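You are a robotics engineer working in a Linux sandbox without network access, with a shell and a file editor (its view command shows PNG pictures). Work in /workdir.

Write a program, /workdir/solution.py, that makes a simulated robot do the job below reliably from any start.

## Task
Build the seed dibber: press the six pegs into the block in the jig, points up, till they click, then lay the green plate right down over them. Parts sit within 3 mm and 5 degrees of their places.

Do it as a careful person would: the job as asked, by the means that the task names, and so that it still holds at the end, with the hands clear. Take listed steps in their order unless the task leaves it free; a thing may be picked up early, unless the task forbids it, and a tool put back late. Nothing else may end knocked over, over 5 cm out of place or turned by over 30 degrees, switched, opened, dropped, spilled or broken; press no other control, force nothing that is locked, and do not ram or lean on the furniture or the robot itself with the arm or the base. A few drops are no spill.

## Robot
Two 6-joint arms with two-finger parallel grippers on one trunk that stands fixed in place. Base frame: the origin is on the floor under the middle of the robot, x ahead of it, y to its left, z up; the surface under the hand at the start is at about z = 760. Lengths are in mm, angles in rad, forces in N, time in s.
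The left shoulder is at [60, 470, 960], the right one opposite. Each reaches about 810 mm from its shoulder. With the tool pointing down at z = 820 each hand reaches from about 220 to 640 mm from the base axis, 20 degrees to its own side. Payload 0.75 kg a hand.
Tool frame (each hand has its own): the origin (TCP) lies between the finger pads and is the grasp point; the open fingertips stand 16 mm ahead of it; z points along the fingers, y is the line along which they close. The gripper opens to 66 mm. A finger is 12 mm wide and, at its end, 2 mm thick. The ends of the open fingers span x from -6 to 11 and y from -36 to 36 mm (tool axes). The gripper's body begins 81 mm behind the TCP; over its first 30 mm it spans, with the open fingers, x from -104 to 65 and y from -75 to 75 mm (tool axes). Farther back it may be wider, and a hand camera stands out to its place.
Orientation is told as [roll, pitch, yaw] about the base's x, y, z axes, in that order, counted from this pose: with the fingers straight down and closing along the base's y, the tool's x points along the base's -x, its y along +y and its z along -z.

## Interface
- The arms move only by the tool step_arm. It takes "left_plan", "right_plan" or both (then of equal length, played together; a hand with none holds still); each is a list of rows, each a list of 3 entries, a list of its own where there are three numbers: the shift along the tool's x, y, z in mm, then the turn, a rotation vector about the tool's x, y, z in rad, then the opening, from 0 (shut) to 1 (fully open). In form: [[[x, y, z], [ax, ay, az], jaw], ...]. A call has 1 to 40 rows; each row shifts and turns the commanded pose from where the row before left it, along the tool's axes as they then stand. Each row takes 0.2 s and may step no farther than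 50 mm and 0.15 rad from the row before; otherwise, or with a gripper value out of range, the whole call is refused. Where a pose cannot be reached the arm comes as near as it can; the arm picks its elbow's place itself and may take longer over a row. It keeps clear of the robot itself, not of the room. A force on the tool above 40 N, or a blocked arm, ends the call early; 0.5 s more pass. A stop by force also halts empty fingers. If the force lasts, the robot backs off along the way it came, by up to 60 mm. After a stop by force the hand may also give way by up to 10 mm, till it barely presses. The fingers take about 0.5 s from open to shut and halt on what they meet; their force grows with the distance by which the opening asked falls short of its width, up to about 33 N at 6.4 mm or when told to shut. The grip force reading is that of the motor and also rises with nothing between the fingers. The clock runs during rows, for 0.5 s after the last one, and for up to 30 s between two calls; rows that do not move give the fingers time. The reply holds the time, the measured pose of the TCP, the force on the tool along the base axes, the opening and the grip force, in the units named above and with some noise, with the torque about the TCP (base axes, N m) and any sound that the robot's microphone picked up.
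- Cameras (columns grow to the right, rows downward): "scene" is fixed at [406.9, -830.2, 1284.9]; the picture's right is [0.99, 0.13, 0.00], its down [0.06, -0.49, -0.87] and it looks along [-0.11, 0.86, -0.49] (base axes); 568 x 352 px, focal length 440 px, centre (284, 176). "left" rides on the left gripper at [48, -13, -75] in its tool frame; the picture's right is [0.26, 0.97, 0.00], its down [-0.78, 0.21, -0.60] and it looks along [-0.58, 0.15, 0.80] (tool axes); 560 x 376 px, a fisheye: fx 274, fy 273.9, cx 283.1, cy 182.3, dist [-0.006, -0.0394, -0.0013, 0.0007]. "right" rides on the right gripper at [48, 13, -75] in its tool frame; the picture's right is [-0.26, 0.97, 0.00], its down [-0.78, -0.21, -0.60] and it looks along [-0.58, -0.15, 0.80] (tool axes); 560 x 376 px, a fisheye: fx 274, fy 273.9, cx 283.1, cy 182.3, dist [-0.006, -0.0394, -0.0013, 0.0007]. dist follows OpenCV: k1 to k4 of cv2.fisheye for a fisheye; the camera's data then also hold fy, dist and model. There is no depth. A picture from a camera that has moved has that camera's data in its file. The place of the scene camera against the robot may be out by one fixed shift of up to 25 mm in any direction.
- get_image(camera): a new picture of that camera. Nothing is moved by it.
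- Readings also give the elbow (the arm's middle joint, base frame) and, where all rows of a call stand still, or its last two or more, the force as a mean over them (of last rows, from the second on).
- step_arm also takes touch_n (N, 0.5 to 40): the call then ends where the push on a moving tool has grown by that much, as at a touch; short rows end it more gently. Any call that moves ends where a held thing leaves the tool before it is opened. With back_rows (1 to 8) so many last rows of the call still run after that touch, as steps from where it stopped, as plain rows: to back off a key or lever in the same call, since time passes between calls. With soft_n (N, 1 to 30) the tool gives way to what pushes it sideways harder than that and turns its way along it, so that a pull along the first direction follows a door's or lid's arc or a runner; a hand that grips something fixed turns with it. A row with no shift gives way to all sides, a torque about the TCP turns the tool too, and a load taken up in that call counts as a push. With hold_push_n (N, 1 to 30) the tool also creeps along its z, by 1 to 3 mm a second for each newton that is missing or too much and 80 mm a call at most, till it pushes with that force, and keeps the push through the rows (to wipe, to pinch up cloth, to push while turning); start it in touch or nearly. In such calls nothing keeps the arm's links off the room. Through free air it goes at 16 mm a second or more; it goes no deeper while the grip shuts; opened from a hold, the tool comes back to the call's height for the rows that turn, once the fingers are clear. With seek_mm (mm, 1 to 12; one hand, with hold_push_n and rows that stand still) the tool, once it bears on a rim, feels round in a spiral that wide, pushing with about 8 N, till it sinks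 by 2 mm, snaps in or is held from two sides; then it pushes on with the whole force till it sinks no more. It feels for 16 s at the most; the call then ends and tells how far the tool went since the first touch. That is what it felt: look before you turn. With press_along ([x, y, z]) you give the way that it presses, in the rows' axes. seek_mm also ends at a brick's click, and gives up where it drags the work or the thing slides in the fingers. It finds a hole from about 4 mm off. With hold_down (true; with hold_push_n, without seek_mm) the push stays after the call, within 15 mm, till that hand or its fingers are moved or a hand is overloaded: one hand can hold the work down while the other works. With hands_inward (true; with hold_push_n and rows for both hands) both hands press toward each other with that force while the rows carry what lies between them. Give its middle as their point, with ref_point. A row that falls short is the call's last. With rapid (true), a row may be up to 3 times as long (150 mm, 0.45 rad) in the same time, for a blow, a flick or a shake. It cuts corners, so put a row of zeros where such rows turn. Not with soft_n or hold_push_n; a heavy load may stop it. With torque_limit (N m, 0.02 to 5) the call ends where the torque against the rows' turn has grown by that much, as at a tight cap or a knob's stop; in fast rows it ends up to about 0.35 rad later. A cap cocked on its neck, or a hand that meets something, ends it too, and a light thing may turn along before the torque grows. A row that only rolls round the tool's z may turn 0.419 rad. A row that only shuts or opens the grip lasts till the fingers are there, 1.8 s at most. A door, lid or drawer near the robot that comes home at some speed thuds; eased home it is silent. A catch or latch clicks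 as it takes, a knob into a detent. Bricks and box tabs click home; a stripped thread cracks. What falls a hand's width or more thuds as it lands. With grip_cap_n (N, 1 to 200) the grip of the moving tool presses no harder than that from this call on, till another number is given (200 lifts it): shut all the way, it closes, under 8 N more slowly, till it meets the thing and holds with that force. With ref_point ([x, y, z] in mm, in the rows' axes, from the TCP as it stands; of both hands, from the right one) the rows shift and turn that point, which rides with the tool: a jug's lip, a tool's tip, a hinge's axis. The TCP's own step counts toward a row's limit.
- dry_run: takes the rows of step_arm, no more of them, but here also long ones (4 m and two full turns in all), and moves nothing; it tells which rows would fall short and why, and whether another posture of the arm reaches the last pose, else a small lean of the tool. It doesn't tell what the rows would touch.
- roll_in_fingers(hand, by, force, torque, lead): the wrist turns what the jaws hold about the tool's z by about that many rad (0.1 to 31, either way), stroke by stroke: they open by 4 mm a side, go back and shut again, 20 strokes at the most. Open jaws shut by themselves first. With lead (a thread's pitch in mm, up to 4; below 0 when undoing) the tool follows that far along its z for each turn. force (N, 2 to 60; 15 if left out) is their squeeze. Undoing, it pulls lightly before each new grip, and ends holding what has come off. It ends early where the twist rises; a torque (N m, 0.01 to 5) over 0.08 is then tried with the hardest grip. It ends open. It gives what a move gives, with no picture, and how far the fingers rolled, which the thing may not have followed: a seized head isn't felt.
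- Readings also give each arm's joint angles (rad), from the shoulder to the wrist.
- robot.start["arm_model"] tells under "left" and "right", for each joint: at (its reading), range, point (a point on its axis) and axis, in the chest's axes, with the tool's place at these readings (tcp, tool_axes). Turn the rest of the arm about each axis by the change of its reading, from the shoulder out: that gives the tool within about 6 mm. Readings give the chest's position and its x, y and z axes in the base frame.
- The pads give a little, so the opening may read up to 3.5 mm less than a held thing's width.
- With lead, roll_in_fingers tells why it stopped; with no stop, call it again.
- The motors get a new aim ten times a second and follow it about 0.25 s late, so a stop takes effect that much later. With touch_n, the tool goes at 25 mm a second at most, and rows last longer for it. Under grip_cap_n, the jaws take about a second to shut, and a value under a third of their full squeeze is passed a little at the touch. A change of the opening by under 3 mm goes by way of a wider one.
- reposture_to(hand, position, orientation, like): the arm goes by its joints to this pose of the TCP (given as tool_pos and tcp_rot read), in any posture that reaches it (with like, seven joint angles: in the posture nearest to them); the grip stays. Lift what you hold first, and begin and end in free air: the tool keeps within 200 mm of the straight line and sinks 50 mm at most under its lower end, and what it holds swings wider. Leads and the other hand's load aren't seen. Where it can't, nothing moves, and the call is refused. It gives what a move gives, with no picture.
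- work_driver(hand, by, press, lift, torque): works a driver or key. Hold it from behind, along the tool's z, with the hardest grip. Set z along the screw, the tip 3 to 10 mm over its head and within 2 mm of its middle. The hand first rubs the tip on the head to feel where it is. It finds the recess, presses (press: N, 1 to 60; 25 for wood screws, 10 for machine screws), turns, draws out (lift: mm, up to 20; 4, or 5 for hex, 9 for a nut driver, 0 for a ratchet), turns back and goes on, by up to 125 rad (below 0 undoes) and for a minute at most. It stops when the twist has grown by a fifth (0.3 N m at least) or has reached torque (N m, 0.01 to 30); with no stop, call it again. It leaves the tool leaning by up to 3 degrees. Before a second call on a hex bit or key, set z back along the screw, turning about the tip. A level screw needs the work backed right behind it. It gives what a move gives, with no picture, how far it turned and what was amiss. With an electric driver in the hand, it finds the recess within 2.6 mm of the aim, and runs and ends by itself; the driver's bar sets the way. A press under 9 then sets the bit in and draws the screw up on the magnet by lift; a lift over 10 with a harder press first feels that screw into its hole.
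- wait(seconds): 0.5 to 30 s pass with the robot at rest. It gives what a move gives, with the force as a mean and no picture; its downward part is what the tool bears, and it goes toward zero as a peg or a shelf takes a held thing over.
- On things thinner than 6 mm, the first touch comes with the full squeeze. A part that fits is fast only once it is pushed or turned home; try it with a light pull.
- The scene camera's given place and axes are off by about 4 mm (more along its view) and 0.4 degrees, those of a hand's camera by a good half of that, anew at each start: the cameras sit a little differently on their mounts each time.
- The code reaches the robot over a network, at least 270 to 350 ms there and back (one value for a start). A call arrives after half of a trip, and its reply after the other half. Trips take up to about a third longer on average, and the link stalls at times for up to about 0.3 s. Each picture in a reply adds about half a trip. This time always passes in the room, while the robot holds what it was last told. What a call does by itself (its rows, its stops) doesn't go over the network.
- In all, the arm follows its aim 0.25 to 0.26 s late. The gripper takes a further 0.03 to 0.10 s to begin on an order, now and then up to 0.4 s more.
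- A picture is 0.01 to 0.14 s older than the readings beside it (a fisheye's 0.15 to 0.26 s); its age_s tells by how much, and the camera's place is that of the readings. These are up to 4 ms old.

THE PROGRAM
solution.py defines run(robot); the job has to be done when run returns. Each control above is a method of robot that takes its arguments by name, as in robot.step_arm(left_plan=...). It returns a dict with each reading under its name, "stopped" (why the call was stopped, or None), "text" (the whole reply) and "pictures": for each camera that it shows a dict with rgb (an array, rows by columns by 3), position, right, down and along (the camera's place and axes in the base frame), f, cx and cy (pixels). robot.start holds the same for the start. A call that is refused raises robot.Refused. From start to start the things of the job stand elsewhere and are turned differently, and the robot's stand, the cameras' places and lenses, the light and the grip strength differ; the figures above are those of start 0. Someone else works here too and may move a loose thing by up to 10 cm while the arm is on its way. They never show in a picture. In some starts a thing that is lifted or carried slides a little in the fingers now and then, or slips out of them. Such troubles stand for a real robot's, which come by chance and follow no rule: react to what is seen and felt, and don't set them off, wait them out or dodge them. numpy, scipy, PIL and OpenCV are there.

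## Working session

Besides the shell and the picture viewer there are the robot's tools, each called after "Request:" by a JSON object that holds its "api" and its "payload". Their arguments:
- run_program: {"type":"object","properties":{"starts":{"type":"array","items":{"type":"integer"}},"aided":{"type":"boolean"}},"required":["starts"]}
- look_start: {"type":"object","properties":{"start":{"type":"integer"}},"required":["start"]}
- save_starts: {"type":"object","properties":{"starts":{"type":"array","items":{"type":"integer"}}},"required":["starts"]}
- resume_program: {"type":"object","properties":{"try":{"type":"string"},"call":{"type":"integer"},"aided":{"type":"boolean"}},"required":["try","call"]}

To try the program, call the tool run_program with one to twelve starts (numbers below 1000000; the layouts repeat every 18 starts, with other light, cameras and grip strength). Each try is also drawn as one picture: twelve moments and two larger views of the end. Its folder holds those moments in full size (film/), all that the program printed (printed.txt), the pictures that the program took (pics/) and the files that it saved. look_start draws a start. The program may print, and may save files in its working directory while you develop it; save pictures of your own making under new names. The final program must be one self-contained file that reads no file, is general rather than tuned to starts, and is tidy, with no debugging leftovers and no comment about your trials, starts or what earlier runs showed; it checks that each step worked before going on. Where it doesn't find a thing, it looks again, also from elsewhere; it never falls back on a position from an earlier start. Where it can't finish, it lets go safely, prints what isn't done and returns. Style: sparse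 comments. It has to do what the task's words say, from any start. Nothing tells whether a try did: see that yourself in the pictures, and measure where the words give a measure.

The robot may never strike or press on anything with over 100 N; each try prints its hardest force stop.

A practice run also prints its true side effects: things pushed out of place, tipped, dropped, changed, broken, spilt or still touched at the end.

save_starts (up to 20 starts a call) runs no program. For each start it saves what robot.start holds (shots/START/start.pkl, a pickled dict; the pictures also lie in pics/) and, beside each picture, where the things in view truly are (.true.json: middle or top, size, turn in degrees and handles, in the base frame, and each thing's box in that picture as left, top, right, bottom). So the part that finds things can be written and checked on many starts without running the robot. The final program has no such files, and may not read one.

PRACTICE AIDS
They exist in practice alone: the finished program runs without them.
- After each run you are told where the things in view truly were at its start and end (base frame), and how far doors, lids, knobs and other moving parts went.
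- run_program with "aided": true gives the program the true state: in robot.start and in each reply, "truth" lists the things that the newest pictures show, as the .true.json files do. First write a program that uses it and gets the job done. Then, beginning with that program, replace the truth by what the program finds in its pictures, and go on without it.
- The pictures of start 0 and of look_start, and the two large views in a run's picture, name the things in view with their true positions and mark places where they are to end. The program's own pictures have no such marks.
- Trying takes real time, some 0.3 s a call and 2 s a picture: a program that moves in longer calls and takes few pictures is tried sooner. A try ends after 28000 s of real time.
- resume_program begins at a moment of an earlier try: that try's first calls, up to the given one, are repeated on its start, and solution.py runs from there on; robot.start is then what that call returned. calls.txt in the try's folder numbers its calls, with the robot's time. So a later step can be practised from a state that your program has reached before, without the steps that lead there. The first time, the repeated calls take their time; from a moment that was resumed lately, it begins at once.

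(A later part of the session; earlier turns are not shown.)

```bash
cd /workdir; sed -n 1485,1510p solution.py; cd dev; python3 mont.py ../runs/033_start99 -15: ; cat mont.py; grep -n "def travel" -A45 ../solution.py
```

```text
    @property
    def plate_seat(self):
        return raised(self.cal.place(BLOCK), PLATE.size[2])

    def laying(self, arm, grips):
        """For grips on the plate, the tool's poses that lay it either way round, and their costs."""
        tools = np.array([self.plate_seat @ pose(R=rot(Z * turn)) @ grips for turn in (0, math.pi)])
        return tools, arm.strain(tools) + arm.strain(raised(tools, 55))

    def plate_grip(self):
        shapes = np.array(list(itertools.product(range(-30, 31, 15), (15, 12, 10, 8, 6), (0, math.pi), LEANS[9:-9])))
        grips = np.array([pose([x, 0, 4.9 * abs(math.sin(lean)) - depth], attitude(spin, lean)) @ pose(-FINGERTIP)
                          for x, depth, spin, lean in shapes])
        tools = self.plate @ grips
        offsets, depths, _, leans = shapes.T
        base = abs(offsets) / 3 + 60 / depths + 30 * leans ** 2 + self.variety * np.random.random(len(grips))
        base += 8 * np.maximum(2 - self.clearance(tools, OPEN, self.boxes[:-1]), 0)
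        costs = np.array([base + arm.strain(tools) + arm.strain(raised(tools, 65)) + self.laying(arm, grips)[1].min(0)
                          for arm in self.arms])
        if not np.isfinite(costs).any():
            raise Setback("the plate is out of reach")
        arm, grip = np.unravel_index(costs.argmin(), costs.shape)
        return self.arms[arm], grips[grip]

    def take_plate(self):
import sys,glob
from PIL import Image,ImageDraw
d=sorted(glob.glob(f'/workdir/runs/{sys.argv[1]}*'))[0]
F=sorted(glob.glob(d+'/pics/*.png')); sel=eval('F['+sys.argv[2]+']') if ':' in sys.argv[2] else [f for n in sys.argv[2].split(',') for f in F if f.split('/')[-1].startswith('%03d'%int(n))]
box=tuple(map(int,sys.argv[3].split(','))) if len(sys.argv)>3 else (0,0,560,376); z=float(sys.argv[4]) if len(sys.argv)>4 else 1
w,h=int((box[2]-box[0])*z),int((box[3]-box[1])*z); c=min(len(sel),max(1,1700//w))
W=Image.new('RGB',(w*c,h*((len(sel)+c-1)//c)))
for i,f in enumerate(sel):
    m=Image.open(f).convert('RGB').crop(box).resize((w,h),Image.BICUBIC).point(lambda v:255*(v/255)**0.75); ImageDraw.Draw(m).text((3,3),f.split('/')[-1],fill=(255,0,0)); W.paste(m,(w*(i%c),h*(i//c)))
W.save('/workdir/pics/m1.png')
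1095:    def travel(self, arm, goal, opening=0):
1096-        self.park(self.left if arm is self.right else self.right)
1097-        self.parked.discard(arm)
1098-        arm.rise()
1099-        arm.jaw = opening
1100-        arm.swing(arm.within_reach(arm.above(goal)))
1101-
1102-    def snap(self, arm):
1103-        view = arm.view()
1104-        self.cal.add(view)
1105-        return view
1106-
1107-    def look(self, arm, target, turn, lean, distance):
1108-        R, eye = attitude(arm.bearing(target) + turn, lean), MOUNT[arm.side][:3, 3]
1109-        sight = unit(np.array([-0.36, -eye[1] / 120, 0.93]))
1110-        goal = arm.above(pose(target - R @ (eye + distance * sight), R))
1111-        self.travel(arm, arm.within_reach(goal, 0.5), OPEN)
1112-        return self.snap(arm)
1113-
1114-    def scan(self, near):
1115-        """Views of the table, beginning with the parts next to that point."""
1116-        spots = np.array([(x, y, TABLE) for x in (320, 470) for y in range(-480, 400, 160)])
1117-        spots = [np.r_[near[:2], TABLE]] + sorted(spots, key=lambda spot: norm(spot - near))
1118-        for spot, (turn, lean) in itertools.product(spots, ((0.9, 0), (-0.7, 0.1))):
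1119-            yield self.look(self.left if spot[1] > 0 else self.right, spot, turn, lean, 240)
1120-
1121-    def survey(self):
1122-        for board, hand in ((BLOCK, self.right.tool), (RACK, self.left.tool)):
1123-            views = self.scan(hand[:3, 3] + 70 * X)
1124-            if board not in self.cal.known and not any(board in self.cal.known for _ in views):
1125-                raise Setback("the %s was not found" % board.name)
1126-        for board, *how in ((RACK, 1.9, -0.2, 230), (RACK, 0.8, 0, 220), (RACK, 0, 0.45, 230), (BLOCK, 0, 0.3, 260),
1127-                            (RACK, -0.8, -0.1, 220), (RACK, -1.9, 0.1, 220)):
1128-            self.look(self.left, self.middle(board), *how)
1129-        for board, *how in ((BLOCK, -1.5, 0, 190), (BLOCK, -0.3, -0.35, 190), (BLOCK, 0, 0.45, 200),
1130-                            (RACK, 0, 0.3, 240), (RACK, 0.9, 0.1, 240), (BLOCK, 2.0, 0, 190)):
1131-            self.look(self.right, self.middle(board), *how)
1132-        views = self.cal.pending
1133-        self.cal.settle()
1134-        self.note_pegs(views)
1135-        plates = [T for T in map(find_plate, views) if T is not None]
1136-        self.plate = plates[-1] if plates else None
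1137-
1138-    def at_rest(self, peg):
1139-        """The seen peg put exactly on what bears it."""
1140-        if 20 < peg.tilt < 70:
```

View /workdir/pics/m1.png

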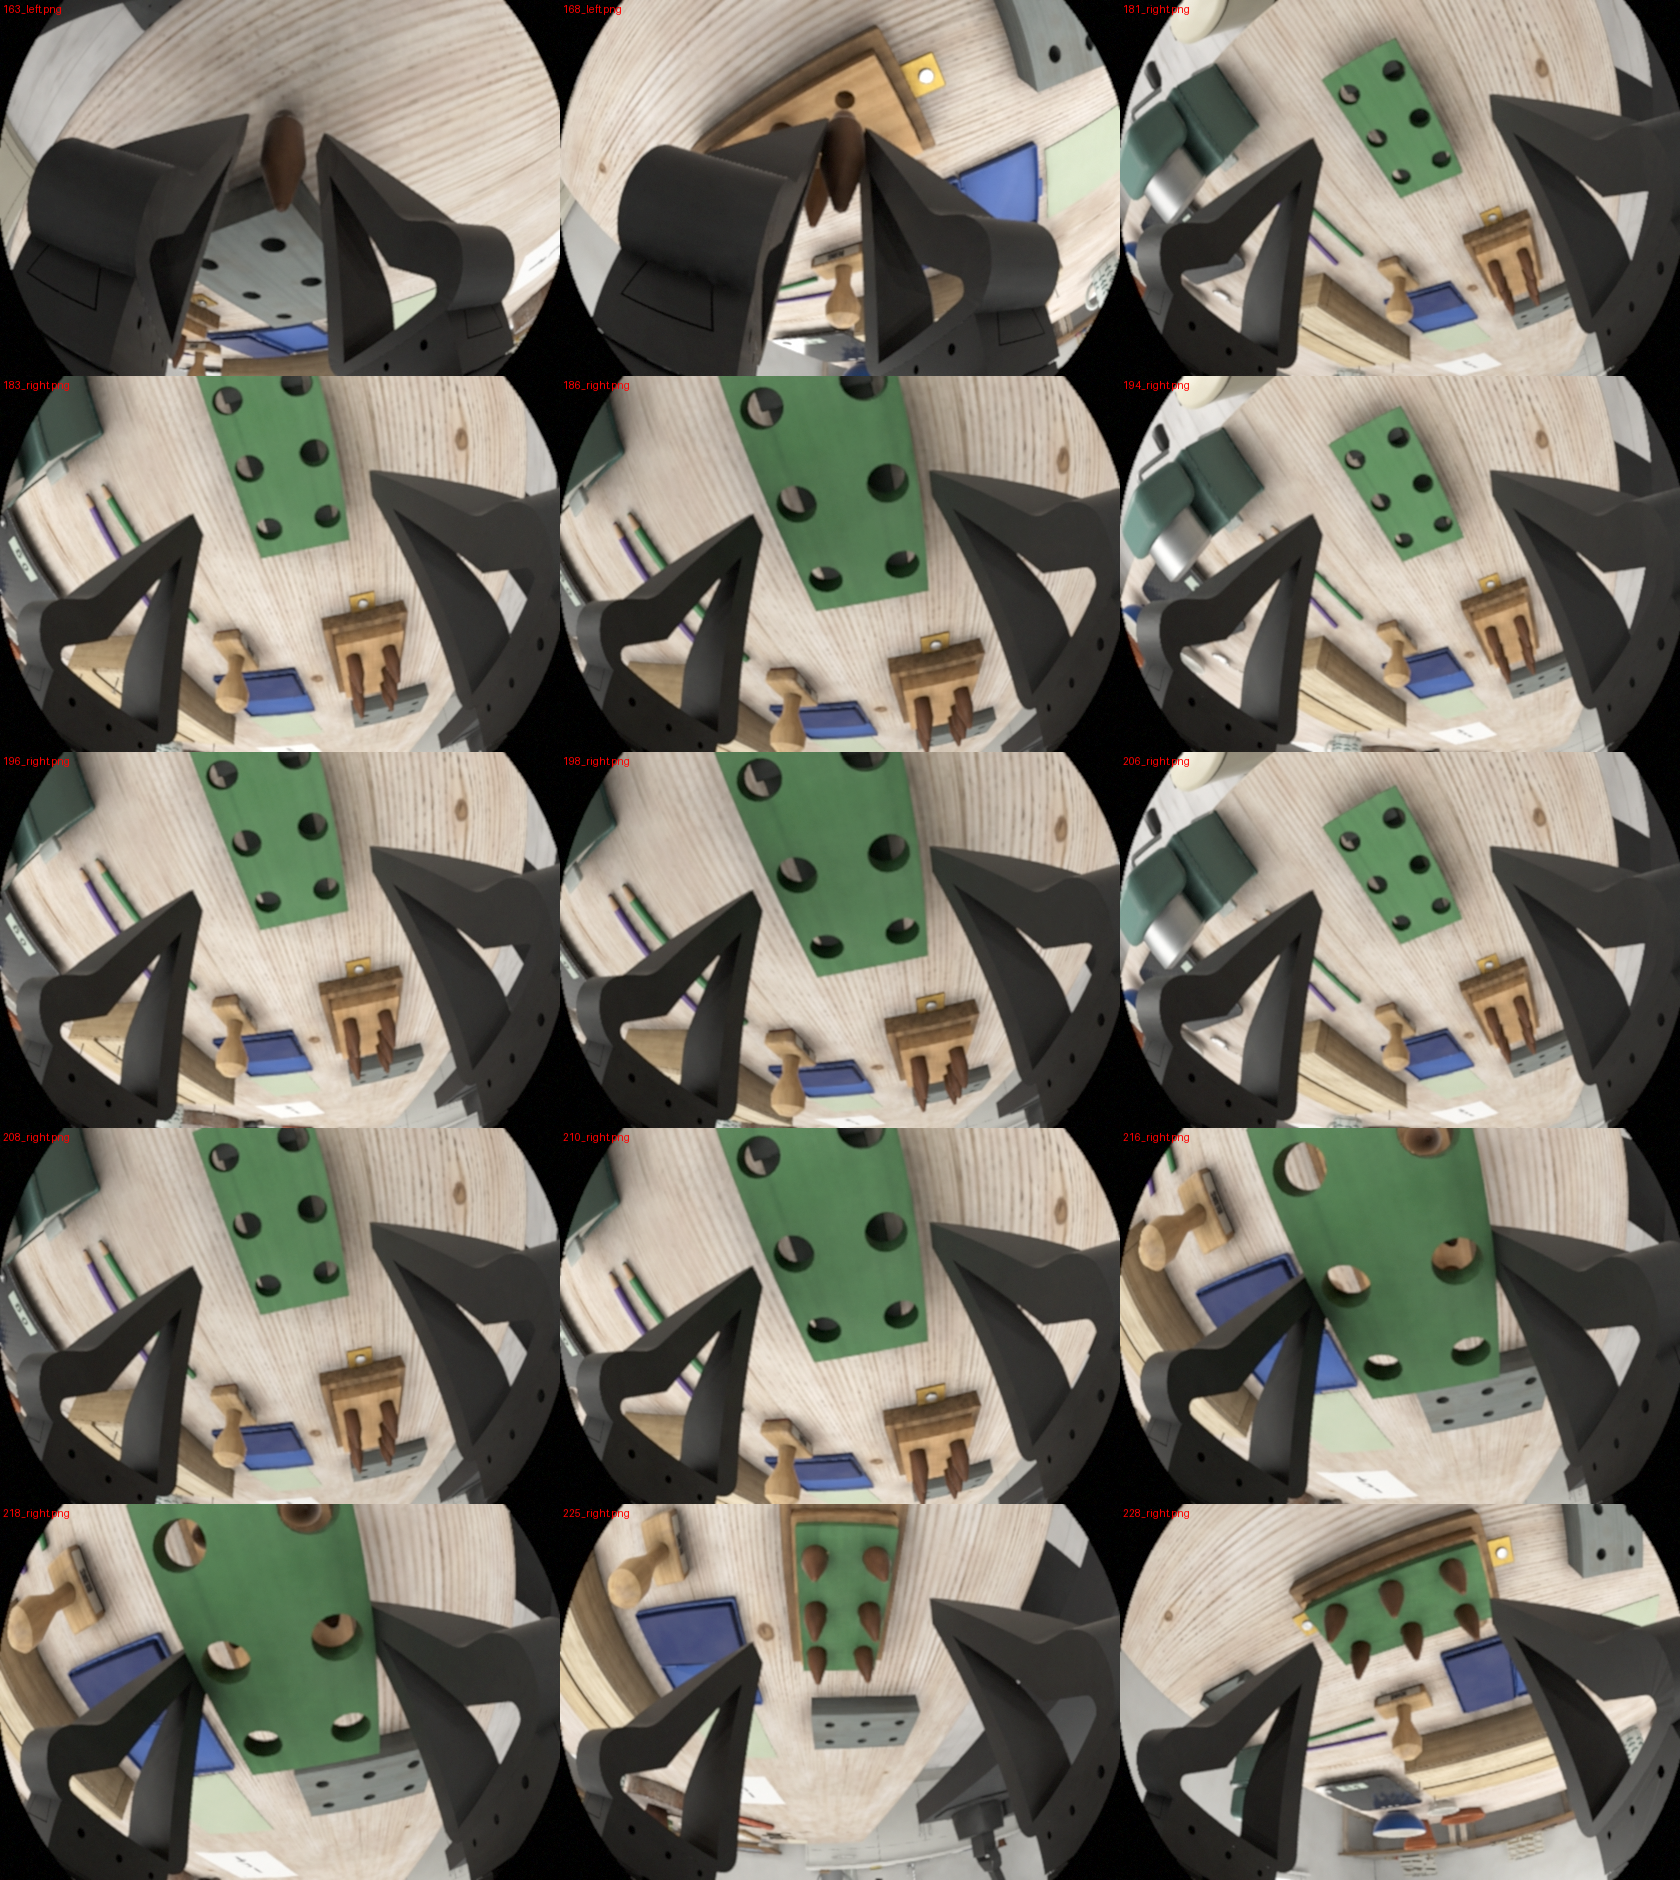

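Request:
{"api": "run_program", "payload": {"starts": [103,104,105,106,107,108,109,110,111,112,113,114]}}

```text
start 103: the program ran to its end; ended at 349 s after 156 calls; force stops 0; side effects: none; picture: runs/034_start103/film.png
truly, at the start (base frame, mm): depth plate middle [351.0, -366.0, 783.0], turned -110.0 degrees; dibber peg middle [355.0, 59.0, 786.0], turned 45.0 degrees; dibber peg middle [430.0, 11.0, 800.0], turned -90.0 degrees; dibber peg middle [460.0, 56.0, 786.0], turned 138.0 degrees; dibber peg middle [304.0, -38.0, 786.0], turned 52.0 degrees; dibber peg middle [405.0, -91.0, 786.0], turned 172.0 degrees; dibber peg middle [506.0, -12.0, 786.0], turned 41.0 degrees; peg rack middle [430.0, -10.0, 773.0], turned -90.0 degrees; plate rest middle [351.0, -366.0, 769.0], turned -110.0 degrees; dibber block middle [465.0, -200.0, 778.0], turned -90.0 degrees; mount board card middle [615.0, 40.0, 761.0], turned -87.0 degrees; ink pad lid middle [605.0, -83.0, 762.0], turned to 180.0 degrees (shut 0.0, open 180.0); rubber stamp middle [600.0, -250.0, 799.0], turned -90.0 degrees; ink pad middle [605.0, -157.0, 766.0], turned 0.0 degrees; blunt pencil middle [630.0, -378.0, 763.0], turned -86.0 degrees
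truly, at the end (base frame, mm): depth plate middle [465.0, -199.0, 795.0], turned -90.0 degrees; dibber peg middle [483.0, -240.0, 804.0], turned 17.0 degrees; dibber peg middle [447.0, -240.0, 804.0], turned -105.0 degrees; dibber peg middle [447.0, -160.0, 804.0], turned 79.0 degrees; dibber peg middle [483.0, -199.0, 804.0], turned -11.0 degrees; dibber peg middle [483.0, -159.0, 804.0], turned 156.0 degrees; dibber peg middle [447.0, -200.0, 804.0], turned -84.0 degrees; plate rest middle [352.0, -366.0, 769.0], turned -110.0 degrees; sharpener crank middle [650.0, -599.0, 818.0], turned to 0.0 degrees (shut 0.0, open 360.0); shavings tray middle [650.0, -520.0, 790.0], turned -90.0 degrees; blunt pencil middle [630.0, -378.0, 763.0], turned -86.0 degrees; dibber block middle [465.0, -199.0, 778.0], turned -90.0 degrees; blunt pencil middle [660.0, -378.0, 763.0], turned -93.0 degrees; rubber stamp middle [600.0, -250.0, 799.0], turned -90.0 degrees
truly, parts that move: ink pad lid turns from 0 (shut) to 180 (open) degrees: 180 at the start, 180 to 180 on the way, 180 at the end; front right nail slides from 0 (shut) to 20 (open) mm: 0 at the start, 0 to 0 on the way, 0 at the end; front left nail slides from 0 (shut) to 20 (open) mm: 0 at the start, 0 to 0 on the way, 0 at the end; paper drawer slides from 0 (shut) to 330 (open) mm: 0 at the start, 0 to 0 on the way, 0 at the end; sharpener crank turns from 0 (shut) to 360 (open) degrees: 0 at the start, 0 to 0 on the way, 0 at the end
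The dibber is built.

start 104: the program ran to its end; ended at 352 s after 156 calls; force stops 0; side effects: none; picture: runs/034_start104/film.png
truly, at the start (base frame, mm): depth plate middle [299.0, -279.0, 783.0], turned -93.0 degrees; dibber peg middle [294.0, 4.0, 786.0], turned 173.0 degrees; dibber peg middle [334.0, 71.0, 786.0], turned -36.0 degrees; dibber peg middle [385.0, 105.0, 767.0], turned -167.0 degrees; dibber peg middle [326.0, -7.0, 800.0], turned -79.0 degrees; dibber peg middle [355.0, -58.0, 786.0], turned -28.0 degrees; dibber peg middle [451.0, -19.0, 786.0], turned -84.0 degrees; peg rack middle [363.0, 21.0, 773.0], turned -79.0 degrees; rubber stamp middle [550.0, -200.0, 799.0], turned -90.0 degrees; dibber block middle [415.0, -150.0, 778.0], turned -90.0 degrees; plate rest middle [299.0, -279.0, 769.0], turned -93.0 degrees; blunt pencil middle [580.0, -328.0, 763.0], turned -86.0 degrees; blunt pencil middle [610.0, -328.0, 763.0], turned -93.0 degrees; ink pad middle [555.0, -107.0, 766.0], turned 0.0 degrees; mount board card middle [565.0, 90.0, 761.0], turned -87.0 degrees; shavings tray middle [600.0, -470.0, 790.0], turned -90.0 degrees
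truly, at the end (base frame, mm): depth plate middle [416.0, -150.0, 795.0], turned -90.0 degrees; dibber peg middle [398.0, -150.0, 805.0], turned -132.0 degrees; dibber peg middle [434.0, -150.0, 804.0], turned 82.0 degrees; dibber peg middle [434.0, -109.0, 804.0], turned -12.0 degrees; dibber peg middle [434.0, -189.0, 804.0], turned -77.0 degrees; dibber peg middle [398.0, -190.0, 804.0], turned -42.0 degrees; dibber peg middle [398.0, -110.0, 805.0], turned -56.0 degrees; plate rest middle [299.0, -279.0, 769.0], turned -93.0 degrees; sharpener crank middle [600.0, -549.0, 818.0], turned to 0.0 degrees (shut 0.0, open 360.0); shavings tray middle [600.0, -470.0, 790.0], turned -90.0 degrees; blunt pencil middle [580.0, -328.0, 763.0], turned -86.0 degrees; scribbled paper sheet middle [619.0, 366.0, 760.0], its own corners [[539.0, 466.0, 760.0], [551.0, 257.0, 760.0], [699.0, 265.0, 760.0], [687.0, 475.0, 760.0]], 100% lying open; blunt pencil middle [610.0, -328.0, 763.0], turned -93.0 degrees; dibber block middle [416.0, -149.0, 778.0], turned -90.0 degrees; rubber stamp middle [550.0, -200.0, 799.0], turned -90.0 degrees
truly, parts that move: ink pad lid turns from 0 (shut) to 180 (open) degrees: 180 at the start, 180 to 180 on the way, 180 at the end; front left nail slides from 0 (shut) to 20 (open) mm: 0 at the start, 0 to 0 on the way, 0 at the end; front right nail slides from 0 (shut) to 20 (open) mm: 0 at the start, 0 to 0 on the way, 0 at the end; sharpener crank turns from 0 (shut) to 360 (open) degrees: 0 at the start, 0 to 0 on the way, 0 at the end
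The dibber is built.

start 105: the program ran to its end; ended at 406 s after 186 calls; force stops 0; side effects: none; picture: runs/034_start105/film.png
truly, at the start (base frame, mm): depth plate middle [459.0, -306.0, 783.0], turned -78.0 degrees; dibber peg middle [305.0, 142.0, 786.0], turned 157.0 degrees; dibber peg middle [425.0, 163.0, 786.0], turned -35.0 degrees; dibber peg middle [461.0, 199.0, 786.0], turned -61.0 degrees; dibber peg middle [296.0, 90.0, 786.0], turned 180.0 degrees; dibber peg middle [348.0, 124.0, 786.0], turned 167.0 degrees; dibber peg middle [507.0, 30.0, 800.0], turned -95.0 degrees; peg rack middle [467.0, 54.0, 773.0], turned -95.0 degrees; dibber block middle [465.0, -100.0, 778.0], turned -90.0 degrees; mount board card middle [615.0, 140.0, 761.0], turned -87.0 degrees; ink pad lid middle [605.0, 17.0, 762.0], turned to 180.0 degrees (shut 0.0, open 180.0); ink pad middle [605.0, -57.0, 766.0], turned 0.0 degrees; plate rest middle [459.0, -306.0, 769.0], turned -78.0 degrees; rubber stamp middle [600.0, -150.0, 799.0], turned -90.0 degrees; front left nail middle [730.0, 61.0, 829.0], slid to 0.0 (shut 0.0, open 20.0)
truly, at the end (base frame, mm): depth plate middle [464.0, -100.0, 795.0], turned -90.0 degrees; dibber peg middle [482.0, -141.0, 804.0], turned 81.0 degrees; dibber peg middle [482.0, -60.0, 804.0], turned -155.0 degrees; dibber peg middle [446.0, -60.0, 804.0], turned -137.0 degrees; dibber peg middle [446.0, -141.0, 805.0], turned 134.0 degrees; dibber peg middle [482.0, -101.0, 805.0], turned 119.0 degrees; dibber peg middle [446.0, -101.0, 805.0], turned -142.0 degrees; plate rest middle [459.0, -306.0, 769.0], turned -78.0 degrees; sharpener crank middle [650.0, -499.0, 818.0], turned to 0.0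 degrees (shut 0.0, open 360.0); shavings tray middle [650.0, -420.0, 790.0], turned -90.0 degrees; scribbled paper sheet middle [669.0, 416.0, 760.0], its own corners [[589.0, 516.0, 760.0], [601.0, 307.0, 760.0], [749.0, 315.0, 760.0], [737.0, 525.0, 760.0]], 100% lying open; blunt pencil middle [630.0, -278.0, 763.0], turned -86.0 degrees
truly, parts that move: ink pad lid turns from 0 (shut) to 180 (open) degrees: 180 at the start, 180 to 180 on the way, 180 at the end; front left nail slides from 0 (shut) to 20 (open) mm: 0 at the start, 0 to 0 on the way, 0 at the end; front right nail slides from 0 (shut) to 20 (open) mm: 0 at the start, 0 to 0 on the way, 0 at the end; sharpener crank turns from 0 (shut) to 360 (open) degrees: 0 at the start, 0 to 0 on the way, 0 at the end; paper drawer slides from 0 (shut) to 330 (open) mm: 0 at the start, 0 to 0 on the way, 0 at the end; kitchen scale tare button slides from 0 (shut) to 2 (open) mm: -0 at the start, -0 to -0 on the way, -0 at the end
The dibber is built.

start 106: the program ran to its end; ended at 387 s after 175 calls; force stops 0; side effects: none; picture: runs/034_start106/film.png
truly, at the start (base frame, mm): depth plate middle [377.0, -321.0, 783.0], turned -124.0 degrees; dibber peg middle [252.0, 142.0, 786.0], turned -169.0 degrees; dibber peg middle [393.0, 155.0, 786.0], turned -63.0 degrees; dibber peg middle [418.0, 208.0, 786.0], turned 146.0 degrees; dibber peg middle [286.0, 102.0, 786.0], turned 148.0 degrees; dibber peg middle [398.0, 45.0, 800.0], turned -94.0 degrees; dibber peg middle [440.0, 42.0, 800.0], turned -94.0 degrees; dibber block middle [415.0, -100.0, 778.0], turned -90.0 degrees; plate rest middle [377.0, -321.0, 769.0], turned -124.0 degrees; rubber stamp middle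 [550.0, -150.0, 799.0], turned -90.0 degrees; peg rack middle [399.0, 66.0, 773.0], turned -94.0 degrees; blunt pencil middle [580.0, -278.0, 763.0], turned -86.0 degrees; ink pad middle [555.0, -57.0, 766.0], turned 0.0 degrees; blunt pencil middle [610.0, -278.0, 763.0], turned -93.0 degrees; front right nail middle [680.0, -181.0, 829.0], slid to 0.0 (shut 0.0, open 20.0); ink pad lid middle [555.0, 17.0, 762.0], turned to 180.0 degrees (shut 0.0, open 180.0)
truly, at the end (base frame, mm): depth plate middle [415.0, -101.0, 795.0], turned -89.0 degrees; dibber peg middle [397.0, -101.0, 804.0], turned -66.0 degrees; dibber peg middle [433.0, -60.0, 804.0], turned -29.0 degrees; dibber peg middle [397.0, -61.0, 804.0], turned 158.0 degrees; dibber peg middle [398.0, -141.0, 804.0], turned 103.0 degrees; dibber peg middle [433.0, -100.0, 805.0], turned -103.0 degrees; dibber peg middle [434.0, -140.0, 804.0], turned -138.0 degrees; plate rest middle [377.0, -321.0, 769.0], turned -124.0 degrees; sharpener crank middle [600.0, -499.0, 818.0], turned to 0.0 degrees (shut 0.0, open 360.0); shavings tray middle [600.0, -420.0, 790.0], turned -90.0 degrees; blunt pencil middle [580.0, -278.0, 763.0], turned -86.0 degrees; blunt pencil middle [610.0, -278.0, 763.0], turned -93.0 degrees
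truly, parts that move: front right nail slides from 0 (shut) to 20 (open) mm: 0 at the start, 0 to 0 on the way, 0 at the end; ink pad lid turns from 0 (shut) to 180 (open) degrees: 180 at the start, 180 to 180 on the way, 180 at the end; front left nail slides from 0 (shut) to 20 (open) mm: 0 at the start, 0 to 0 on the way, 0 at the end; back left nail slides from 0 (shut) to 20 (open) mm: 0 at the start, 0 to 0 on the way, 0 at the end; kitchen scale tare button slides from 0 (shut) to 2 (open) mm: -0 at the start, -0 to -0 on the way, -0 at the end; sharpener crank turns from 0 (shut) to 360 (open) degrees: 0 at the start, 0 to 0 on the way, 0 at the end
The dibber is built.

start 107: the program ran to its end; ended at 346 s after 156 calls; force stops 0; side effects: none; picture: runs/034_start107/film.png
truly, at the start (base frame, mm): depth plate middle [296.0, -283.0, 783.0], turned -103.0 degrees; dibber peg middle [334.0, 204.0, 786.0], turned -174.0 degrees; dibber peg middle [395.0, 160.0, 786.0], turned -48.0 degrees; dibber peg middle [434.0, 196.0, 786.0], turned -145.0 degrees; dibber peg middle [278.0, 90.0, 786.0], turned 62.0 degrees; dibber peg middle [406.0, 42.0, 800.0], turned -82.0 degrees; dibber peg middle [448.0, 49.0, 800.0], turned -82.0 degrees; peg rack middle [403.0, 63.0, 773.0], turned -82.0 degrees; dibber block middle [415.0, -100.0, 778.0], turned -90.0 degrees; plate rest middle [296.0, -283.0, 769.0], turned -103.0 degrees; ink pad lid middle [555.0, 17.0, 762.0], turned to 180.0 degrees (shut 0.0, open 180.0); mount board card middle [565.0, 140.0, 761.0], turned -87.0 degrees; rubber stamp middle [550.0, -150.0, 799.0], turned -90.0 degrees; ink pad middle [555.0, -57.0, 766.0], turned 0.0 degrees; blunt pencil middle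 [580.0, -278.0, 763.0], turned -86.0 degrees; front bottom slat middle [680.0, -60.0, 813.0], turned -90.0 degrees
truly, at the end (base frame, mm): depth plate middle [415.0, -100.0, 795.0], turned -90.0 degrees; dibber peg middle [397.0, -100.0, 805.0], turned 65.0 degrees; dibber peg middle [433.0, -60.0, 805.0], turned -113.0 degrees; dibber peg middle [397.0, -61.0, 804.0], turned 173.0 degrees; dibber peg middle [397.0, -141.0, 805.0], turned 34.0 degrees; dibber peg middle [433.0, -101.0, 804.0], turned -92.0 degrees; dibber peg middle [433.0, -141.0, 804.0], turned -68.0 degrees; plate rest middle [296.0, -283.0, 769.0], turned -103.0 degrees; sharpener crank middle [600.0, -499.0, 818.0], turned to 0.0 degrees (shut 0.0, open 360.0); shavings tray middle [600.0, -420.0, 790.0], turned -90.0 degrees; scribbled paper sheet middle [619.0, 416.0, 760.0], its own corners [[539.0, 516.0, 760.0], [551.0, 307.0, 760.0], [699.0, 315.0, 760.0], [687.0, 525.0, 760.0]], 100% lying open; blunt pencil middle [580.0, -278.0, 763.0], turned -86.0 degrees; blunt pencil middle [610.0, -278.0, 763.0], turned -93.0 degrees
truly, parts that move: ink pad lid turns from 0 (shut) to 180 (open) degrees: 180 at the start, 180 to 180 on the way, 180 at the end; sharpener crank turns from 0 (shut) to 360 (open) degrees: 0 at the start, 0 to 0 on the way, 0 at the end; front left nail slides from 0 (shut) to 20 (open) mm: 0 at the start, 0 to 0 on the way, 0 at the end; front right nail slides from 0 (shut) to 20 (open) mm: 0 at the start, 0 to 0 on the way, 0 at the end
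The dibber is built.

start 108: the program ran to its end; ended at 406 s after 180 calls; force stops 0; side effects: none; picture: runs/034_start108/film.png
truly, at the start (base frame, mm): depth plate middle [488.0, -303.0, 783.0], turned -94.0 degrees; dibber peg middle [339.0, 142.0, 786.0], turned 18.0 degrees; dibber peg middle [469.0, 207.0, 800.0], turned -87.0 degrees; dibber peg middle [511.0, 210.0, 800.0], turned -87.0 degrees; dibber peg middle [299.0, 43.0, 786.0], turned -116.0 degrees; dibber peg middle [382.0, 69.0, 786.0], turned -67.0 degrees; dibber peg middle [494.0, 41.0, 786.0], turned 75.0 degrees; dibber block middle [465.0, -50.0, 778.0], turned -90.0 degrees; plate rest middle [488.0, -303.0, 769.0], turned -94.0 degrees; rubber stamp middle [600.0, -100.0, 799.0], turned -90.0 degrees; ink pad middle [605.0, -7.0, 766.0], turned 0.0 degrees; blunt pencil middle [630.0, -228.0, 763.0], turned -86.0 degrees; peg rack middle [470.0, 186.0, 773.0], turned -87.0 degrees; ink pad lid middle [605.0, 67.0, 762.0], turned to 180.0 degrees (shut 0.0, open 180.0); blunt pencil middle [660.0, -228.0, 763.0], turned -93.0 degrees; front bottom slat middle [730.0, -10.0, 813.0], turned -90.0 degrees
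truly, at the end (base frame, mm): depth plate middle [466.0, -49.0, 795.0], turned -90.0 degrees; dibber peg middle [483.0, -50.0, 805.0], turned 8.0 degrees; dibber peg middle [447.0, -9.0, 804.0], turned -102.0 degrees; dibber peg middle [447.0, -49.0, 804.0], turned -140.0 degrees; dibber peg middle [448.0, -90.0, 804.0], turned -126.0 degrees; dibber peg middle [484.0, -89.0, 804.0], turned -126.0 degrees; dibber peg middle [483.0, -9.0, 804.0], turned 75.0 degrees; plate rest middle [488.0, -303.0, 769.0], turned -94.0 degrees; sharpener crank middle [650.0, -449.0, 818.0], turned to 0.0 degrees (shut 0.0, open 360.0); shavings tray middle [650.0, -370.0, 790.0], turned -90.0 degrees; scribbled paper sheet middle [669.0, 466.0, 760.0], its own corners [[589.0, 566.0, 760.0], [601.0, 357.0, 760.0], [749.0, 365.0, 760.0], [737.0, 575.0, 760.0]], 100% lying open; peg rack middle [470.0, 186.0, 773.0], turned -87.0 degrees
truly, parts that move: ink pad lid turns from 0 (shut) to 180 (open) degrees: 180 at the start, 180 to 180 on the way, 180 at the end; front right nail slides from 0 (shut) to 20 (open) mm: 0 at the start, 0 to 0 on the way, 0 at the end; front left nail slides from 0 (shut) to 20 (open) mm: 0 at the start, 0 to 0 on the way, 0 at the end; paper drawer slides from 0 (shut) to 330 (open) mm: 0 at the start, 0 to 0 on the way, 0 at the end; back left nail slides from 0 (shut) to 20 (open) mm: 0 at the start, 0 to 0 on the way, 0 at the end; sharpener crank turns from 0 (shut) to 360 (open) degrees: 0 at the start, 0 to 0 on the way, 0 at the end
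The dibber is built.

start 109: the program ran to its end; ended at 437 s after 201 calls; force stops 0; side effects: none; picture: runs/034_start109/film.png
truly, at the start (base frame, mm): depth plate middle [378.0, -259.0, 783.0], turned -75.0 degrees; dibber peg middle [269.0, 53.0, 786.0], turned -36.0 degrees; dibber peg middle [313.0, 126.0, 767.0], turned 37.0 degrees; dibber peg middle [388.0, 135.0, 786.0], turned 92.0 degrees; dibber peg middle [327.0, -24.0, 786.0], turned 86.0 degrees; dibber peg middle [365.0, 42.0, 800.0], turned -56.0 degrees; dibber peg middle [472.0, 50.0, 786.0], turned 152.0 degrees; peg rack middle [354.0, 60.0, 773.0], turned -56.0 degrees; plate rest middle [378.0, -259.0, 769.0], turned -75.0 degrees; dibber block middle [415.0, -100.0, 778.0], turned -90.0 degrees; rubber stamp middle [550.0, -150.0, 799.0], turned -90.0 degrees; mount board card middle [565.0, 140.0, 761.0], turned -87.0 degrees; blunt pencil middle [580.0, -278.0, 763.0], turned -86.0 degrees; ink pad lid middle [555.0, 17.0, 762.0], turned to 180.0 degrees (shut 0.0, open 180.0); ink pad middle [555.0, -57.0, 766.0], turned 0.0 degrees; blunt pencil middle [610.0, -278.0, 763.0], turned -93.0 degrees
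truly, at the end (base frame, mm): depth plate middle [415.0, -101.0, 795.0], turned -91.0 degrees; dibber peg middle [433.0, -101.0, 804.0], turned 10.0 degrees; dibber peg middle [398.0, -140.0, 804.0], turned -162.0 degrees; dibber peg middle [398.0, -60.0, 804.0], turned 135.0 degrees; dibber peg middle [397.0, -100.0, 804.0], turned 74.0 degrees; dibber peg middle [433.0, -141.0, 805.0], turned -77.0 degrees; dibber peg middle [434.0, -60.0, 804.0], turned 135.0 degrees; sharpener crank middle [600.0, -499.0, 818.0], turned to 0.0 degrees (shut 0.0, open 360.0); plate rest middle [378.0, -260.0, 769.0], turned -75.0 degrees; blunt pencil middle [580.0, -278.0, 763.0], turned -86.0 degrees; blunt pencil middle [610.0, -278.0, 763.0], turned -93.0 degrees
truly, parts that move: ink pad lid turns from 0 (shut) to 180 (open) degrees: 180 at the start, 180 to 180 on the way, 180 at the end; front left nail slides from 0 (shut) to 20 (open) mm: 0 at the start, 0 to 0 on the way, 0 at the end; front right nail slides from 0 (shut) to 20 (open) mm: 0 at the start, 0 to 0 on the way, 0 at the end; sharpener crank turns from 0 (shut) to 360 (open) degrees: 0 at the start, 0 to 0 on the way, 0 at the end
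The dibber is built.

start 110: the program ran to its end; ended at 381 s after 171 calls; force stops 0; side effects: none; picture: runs/034_start110/film.png
truly, at the start (base frame, mm): depth plate middle [353.0, -383.0, 783.0], turned -128.0 degrees; dibber peg middle [300.0, 105.0, 786.0], turned 159.0 degrees; dibber peg middle [398.0, 115.0, 786.0], turned 106.0 degrees; dibber peg middle [487.0, 130.0, 786.0], turned -70.0 degrees; dibber peg middle [310.0, -15.0, 800.0], turned -79.0 degrees; dibber peg middle [351.0, -7.0, 800.0], turned -79.0 degrees; dibber peg middle [424.0, -2.0, 786.0], turned 169.0 degrees; peg rack middle [347.0, 13.0, 773.0], turned -79.0 degrees; plate rest middle [353.0, -383.0, 769.0], turned -128.0 degrees; dibber block middle [415.0, -150.0, 778.0], turned -90.0 degrees; ink pad lid middle [555.0, -33.0, 762.0], turned to 180.0 degrees (shut 0.0, open 180.0); mount board card middle [565.0, 90.0, 761.0], turned -87.0 degrees; rubber stamp middle [550.0, -200.0, 799.0], turned -90.0 degrees; ink pad middle [555.0, -107.0, 766.0], turned 0.0 degrees; blunt pencil middle [580.0, -328.0, 763.0], turned -86.0 degrees; front left nail middle [680.0, 11.0, 829.0], slid to 0.0 (shut 0.0, open 20.0)
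truly, at the end (base frame, mm): depth plate middle [415.0, -150.0, 795.0], turned -89.0 degrees; dibber peg middle [433.0, -110.0, 805.0], turned 126.0 degrees; dibber peg middle [433.0, -150.0, 804.0], turned 152.0 degrees; dibber peg middle [397.0, -110.0, 805.0], turned -137.0 degrees; dibber peg middle [397.0, -150.0, 804.0], turned -100.0 degrees; dibber peg middle [397.0, -190.0, 804.0], turned -96.0 degrees; dibber peg middle [434.0, -190.0, 804.0], turned -26.0 degrees; plate rest middle [353.0, -383.0, 769.0], turned -129.0 degrees; sharpener crank middle [600.0, -549.0, 818.0], turned to 0.0 degrees (shut 0.0, open 360.0); shavings tray middle [600.0, -470.0, 790.0], turned -90.0 degrees; blunt pencil middle [580.0, -328.0, 763.0], turned -86.0 degrees; blunt pencil middle [610.0, -328.0, 763.0], turned -93.0 degrees; dibber block middle [415.0, -150.0, 778.0], turned -90.0 degrees; rubber stamp middle [550.0, -200.0, 799.0], turned -90.0 degrees
truly, parts that move: ink pad lid turns from 0 (shut) to 180 (open) degrees: 180 at the start, 180 to 180 on the way, 180 at the end; front left nail slides from 0 (shut) to 20 (open) mm: 0 at the start, 0 to 0 on the way, 0 at the end; front right nail slides from 0 (shut) to 20 (open) mm: 0 at the start, 0 to 0 on the way, 0 at the end; back left nail slides from 0 (shut) to 20 (open) mm: 0 at the start, 0 to 0 on the way, 0 at the end; sharpener crank turns from 0 (shut) to 360 (open) degrees: 0 at the start, 0 to 0 on the way, 0 at the end
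Setback: the right arm was stopped: stopped in row 8 (right hand): the held thing left the tool; the commanded pose is now the measured one
The dibber is built.

start 111: the program ran to its end; ended at 333 s after 158 calls; force stops 0; side effects: none; picture: runs/034_start111/film.png
truly, at the start (base frame, mm): depth plate middle [410.0, -303.0, 783.0], turned -98.0 degrees; dibber peg middle [326.0, 190.0, 786.0], turned -144.0 degrees; dibber peg middle [357.0, 87.0, 800.0], turned -85.0 degrees; dibber peg middle [479.0, 165.0, 786.0], turned -134.0 degrees; dibber peg middle [318.0, 42.0, 800.0], turned -85.0 degrees; dibber peg middle [360.0, 45.0, 800.0], turned -85.0 degrees; dibber peg middle [476.0, 39.0, 786.0], turned 51.0 degrees; peg rack middle [358.0, 66.0, 773.0], turned -85.0 degrees; dibber block middle [415.0, -100.0, 778.0], turned -90.0 degrees; mount board card middle [565.0, 140.0, 761.0], turned -87.0 degrees; ink pad lid middle [555.0, 17.0, 762.0], turned to 180.0 degrees (shut 0.0, open 180.0); ink pad middle [555.0, -57.0, 766.0], turned 0.0 degrees; plate rest middle [410.0, -303.0, 769.0], turned -98.0 degrees; rubber stamp middle [550.0, -150.0, 799.0], turned -90.0 degrees; front bottom slat middle [680.0, -60.0, 813.0], turned -90.0 degrees
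truly, at the end (base frame, mm): depth plate middle [416.0, -99.0, 795.0], turned -90.0 degrees; dibber peg middle [398.0, -59.0, 804.0], turned -94.0 degrees; dibber peg middle [398.0, -139.0, 805.0], turned -115.0 degrees; dibber peg middle [434.0, -59.0, 805.0], turned 179.0 degrees; dibber peg middle [434.0, -99.0, 804.0], turned -101.0 degrees; dibber peg middle [433.0, -139.0, 805.0], turned -99.0 degrees; dibber peg middle [398.0, -99.0, 804.0], turned 40.0 degrees; plate rest middle [410.0, -303.0, 769.0], turned -98.0 degrees; sharpener crank middle [600.0, -499.0, 818.0], turned to 0.0 degrees (shut 0.0, open 360.0); shavings tray middle [600.0, -420.0, 790.0], turned -90.0 degrees; blunt pencil middle [580.0, -278.0, 763.0], turned -86.0 degrees; blunt pencil middle [610.0, -278.0, 763.0], turned -93.0 degrees
truly, parts that move: ink pad lid turns from 0 (shut) to 180 (open) degrees: 180 at the start, 180 to 180 on the way, 180 at the end; front left nail slides from 0 (shut) to 20 (open) mm: 0 at the start, 0 to 0 on the way, 0 at the end; front right nail slides from 0 (shut) to 20 (open) mm: 0 at the start, 0 to 0 on the way, 0 at the end; sharpener crank turns from 0 (shut) to 360 (open) degrees: 0 at the start, 0 to 0 on the way, 0 at the end; kitchen scale tare button slides from 0 (shut) to 2 (open) mm: -0 at the start, -0 to -0 on the way, -0 at the end
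The dibber is built.

start 112: the program ran to its end; ended at 411 s after 177 calls; force stops 0; side effects: none; picture: runs/034_start112/film.png
truly, at the start (base frame, mm): depth plate middle [403.0, -412.0, 783.0], turned -85.0 degrees; dibber peg middle [326.0, 7.0, 786.0], turned 121.0 degrees; dibber peg middle [437.0, 87.0, 786.0], turned 113.0 degrees; dibber peg middle [476.0, 75.0, 786.0], turned -127.0 degrees; dibber peg middle [349.0, -59.0, 786.0], turned 177.0 degrees; dibber peg middle [437.0, -73.0, 786.0], turned -100.0 degrees; dibber peg middle [508.0, -65.0, 786.0], turned 9.0 degrees; peg rack middle [430.0, -10.0, 773.0], turned -90.0 degrees; mount board card middle [615.0, 40.0, 761.0], turned -87.0 degrees; dibber block middle [465.0, -200.0, 778.0], turned -90.0 degrees; ink pad lid middle [605.0, -83.0, 762.0], turned to 180.0 degrees (shut 0.0, open 180.0); ink pad middle [605.0, -157.0, 766.0], turned 0.0 degrees; plate rest middle [403.0, -412.0, 769.0], turned -85.0 degrees
truly, at the end (base frame, mm): depth plate middle [466.0, -200.0, 795.0], turned -90.0 degrees; dibber peg middle [483.0, -160.0, 804.0], turned 103.0 degrees; dibber peg middle [484.0, -199.0, 805.0], turned 158.0 degrees; dibber peg middle [484.0, -239.0, 805.0], turned -82.0 degrees; dibber peg middle [448.0, -239.0, 804.0], turned 153.0 degrees; dibber peg middle [447.0, -200.0, 805.0], turned -129.0 degrees; dibber peg middle [447.0, -160.0, 804.0], turned -35.0 degrees; plate rest middle [402.0, -412.0, 769.0], turned -85.0 degrees; sharpener crank middle [650.0, -599.0, 818.0], turned to 0.0 degrees (shut 0.0, open 360.0); shavings tray middle [650.0, -520.0, 790.0], turned -90.0 degrees; blunt pencil middle [630.0, -378.0, 763.0],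 turned -86.0 degrees; dibber block middle [466.0, -199.0, 778.0], turned -90.0 degrees; blunt pencil middle [660.0, -378.0, 763.0], turned -93.0 degrees; rubber stamp middle [600.0, -250.0, 799.0], turned -90.0 degrees
truly, parts that move: ink pad lid turns from 0 (shut) to 180 (open) degrees: 180 at the start, 180 to 180 on the way, 180 at the end; front right nail slides from 0 (shut) to 20 (open) mm: 0 at the start, 0 to 0 on the way, 0 at the end; sharpener crank turns from 0 (shut) to 360 (open) degrees: 0 at the start, 0 to 0 on the way, 0 at the end; front left nail slides from 0 (shut) to 20 (open) mm: 0 at the start, 0 to 0 on the way, 0 at the end; paper drawer slides from 0 (shut) to 330 (open) mm: 0 at the start, 0 to 0 on the way, 0 at the end; back left nail slides from 0 (shut) to 20 (open) mm: 0 at the start, 0 to 0 on the way, 0 at the end
The dibber is built.

start 113: the program ran to its end; ended at 343 s after 154 calls; force stops 0; side effects: none; picture: runs/034_start113/film.png
truly, at the start (base frame, mm): depth plate middle [379.0, -358.0, 783.0], turned -126.0 degrees; dibber peg middle [302.0, 105.0, 786.0], turned 157.0 degrees; dibber peg middle [380.0, 61.0, 800.0], turned -90.0 degrees; dibber peg middle [420.0, 116.0, 786.0], turned 165.0 degrees; dibber peg middle [349.0, -36.0, 786.0], turned 41.0 degrees; dibber peg middle [390.0, -37.0, 767.0], turned 0.0 degrees; dibber peg middle [501.0, 34.0, 786.0], turned -180.0 degrees; peg rack middle [380.0, 40.0, 773.0], turned -90.0 degrees; dibber block middle [415.0, -150.0, 778.0], turned -90.0 degrees; ink pad lid middle [555.0, -33.0, 762.0], turned to 180.0 degrees (shut 0.0, open 180.0); mount board card middle [565.0, 90.0, 761.0], turned -87.0 degrees; plate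 rest middle [379.0, -358.0, 769.0], turned -126.0 degrees; ink pad middle [555.0, -107.0, 766.0], turned 0.0 degrees; rubber stamp middle [550.0, -200.0, 799.0], turned -90.0 degrees; front left nail middle [680.0, 11.0, 829.0], slid to 0.0 (shut 0.0, open 20.0); front bottom slat middle [680.0, -110.0, 813.0], turned -90.0 degrees
truly, at the end (base frame, mm): depth plate middle [415.0, -150.0, 795.0], turned -89.0 degrees; dibber peg middle [397.0, -191.0, 804.0], turned 115.0 degrees; dibber peg middle [433.0, -191.0, 804.0], turned -117.0 degrees; dibber peg middle [433.0, -110.0, 804.0], turned 90.0 degrees; dibber peg middle [433.0, -151.0, 804.0], turned 31.0 degrees; dibber peg middle [397.0, -151.0, 804.0], turned -5.0 degrees; dibber peg middle [396.0, -111.0, 805.0], turned 134.0 degrees; plate rest middle [379.0, -358.0, 769.0], turned -126.0 degrees; sharpener crank middle [600.0, -549.0, 818.0], turned to 0.0 degrees (shut 0.0, open 360.0); shavings tray middle [600.0, -470.0, 790.0], turned -90.0 degrees; blunt pencil middle [580.0, -328.0, 763.0], turned -86.0 degrees; blunt pencil middle [610.0, -328.0, 763.0], turned -93.0 degrees; dibber block middle [415.0, -151.0, 778.0], turned -89.0 degrees; rubber stamp middle [550.0, -200.0, 799.0], turned -90.0 degrees
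truly, parts that move: ink pad lid turns from 0 (shut) to 180 (open) degrees: 180 at the start, 180 to 180 on the way, 180 at the end; front left nail slides from 0 (shut) to 20 (open) mm: 0 at the start, 0 to 0 on the way, 0 at the end; front right nail slides from 0 (shut) to 20 (open) mm: 0 at the start, 0 to 0 on the way, 0 at the end; sharpener crank turns from 0 (shut) to 360 (open) degrees: 0 at the start, 0 to 0 on the way, 0 at the end
The dibber is built.

start 114: the program ran to its end; ended at 434 s after 200 calls; force stops 0; side effects: none; picture: runs/034_start114/film.png
truly, at the start (base frame, mm): depth plate middle [296.0, -320.0, 783.0], turned -64.0 degrees; dibber peg middle [300.0, 99.0, 800.0], turned -93.0 degrees; dibber peg middle [342.0, 97.0, 800.0], turned -93.0 degrees; dibber peg middle [493.0, 51.0, 786.0], turned -83.0 degrees; dibber peg middle [298.0, 57.0, 800.0], turned -93.0 degrees; dibber peg middle [365.0, -61.0, 786.0], turned -126.0 degrees; dibber peg middle [456.0, -7.0, 768.0], turned 18.0 degrees; peg rack middle [341.0, 76.0, 773.0], turned -93.0 degrees; dibber block middle [415.0, -150.0, 778.0], turned -90.0 degrees; plate rest middle [296.0, -320.0, 769.0], turned -64.0 degrees; rubber stamp middle [550.0, -200.0, 799.0], turned -90.0 degrees; ink pad middle [555.0, -107.0, 766.0], turned 0.0 degrees; mount board card middle [565.0, 90.0, 761.0], turned -87.0 degrees; blunt pencil middle [580.0, -328.0, 763.0], turned -86.0 degrees; ink pad lid middle [555.0, -33.0, 762.0], turned to 180.0 degrees (shut 0.0, open 180.0); blunt pencil middle [610.0, -328.0, 763.0], turned -93.0 degrees
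truly, at the end (base frame, mm): depth plate middle [415.0, -151.0, 795.0], turned -90.0 degrees; dibber peg middle [433.0, -151.0, 804.0], turned -138.0 degrees; dibber peg middle [432.0, -190.0, 805.0], turned -146.0 degrees; dibber peg middle [397.0, -110.0, 805.0], turned -133.0 degrees; dibber peg middle [396.0, -151.0, 805.0], turned -102.0 degrees; dibber peg middle [397.0, -191.0, 805.0], turned -156.0 degrees; dibber peg middle [433.0, -110.0, 804.0], turned -124.0 degrees; plate rest middle [296.0, -320.0, 769.0], turned -64.0 degrees; sharpener crank middle [600.0, -549.0, 818.0], turned to 0.0 degrees (shut 0.0, open 360.0); shavings tray middle [600.0, -470.0, 790.0], turned -90.0 degrees; blunt pencil middle [580.0, -328.0, 763.0], turned -86.0 degrees; blunt pencil middle [610.0, -328.0, 763.0], turned -93.0 degrees; dibber block middle [415.0, -150.0, 778.0], turned -90.0 degrees; rubber stamp middle [550.0, -200.0, 799.0], turned -90.0 degrees
truly, parts that move: ink pad lid turns from 0 (shut) to 180 (open) degrees: 180 at the start, 180 to 180 on the way, 180 at the end; front left nail slides from 0 (shut) to 20 (open) mm: 0 at the start, 0 to 0 on the way, 0 at the end; front right nail slides from 0 (shut) to 20 (open) mm: 0 at the start, 0 to 0 on the way, 0 at the end; sharpener crank turns from 0 (shut) to 360 (open) degrees: 0 at the start, 0 to 0 on the way, 0 at the end
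The dibber is built.
```

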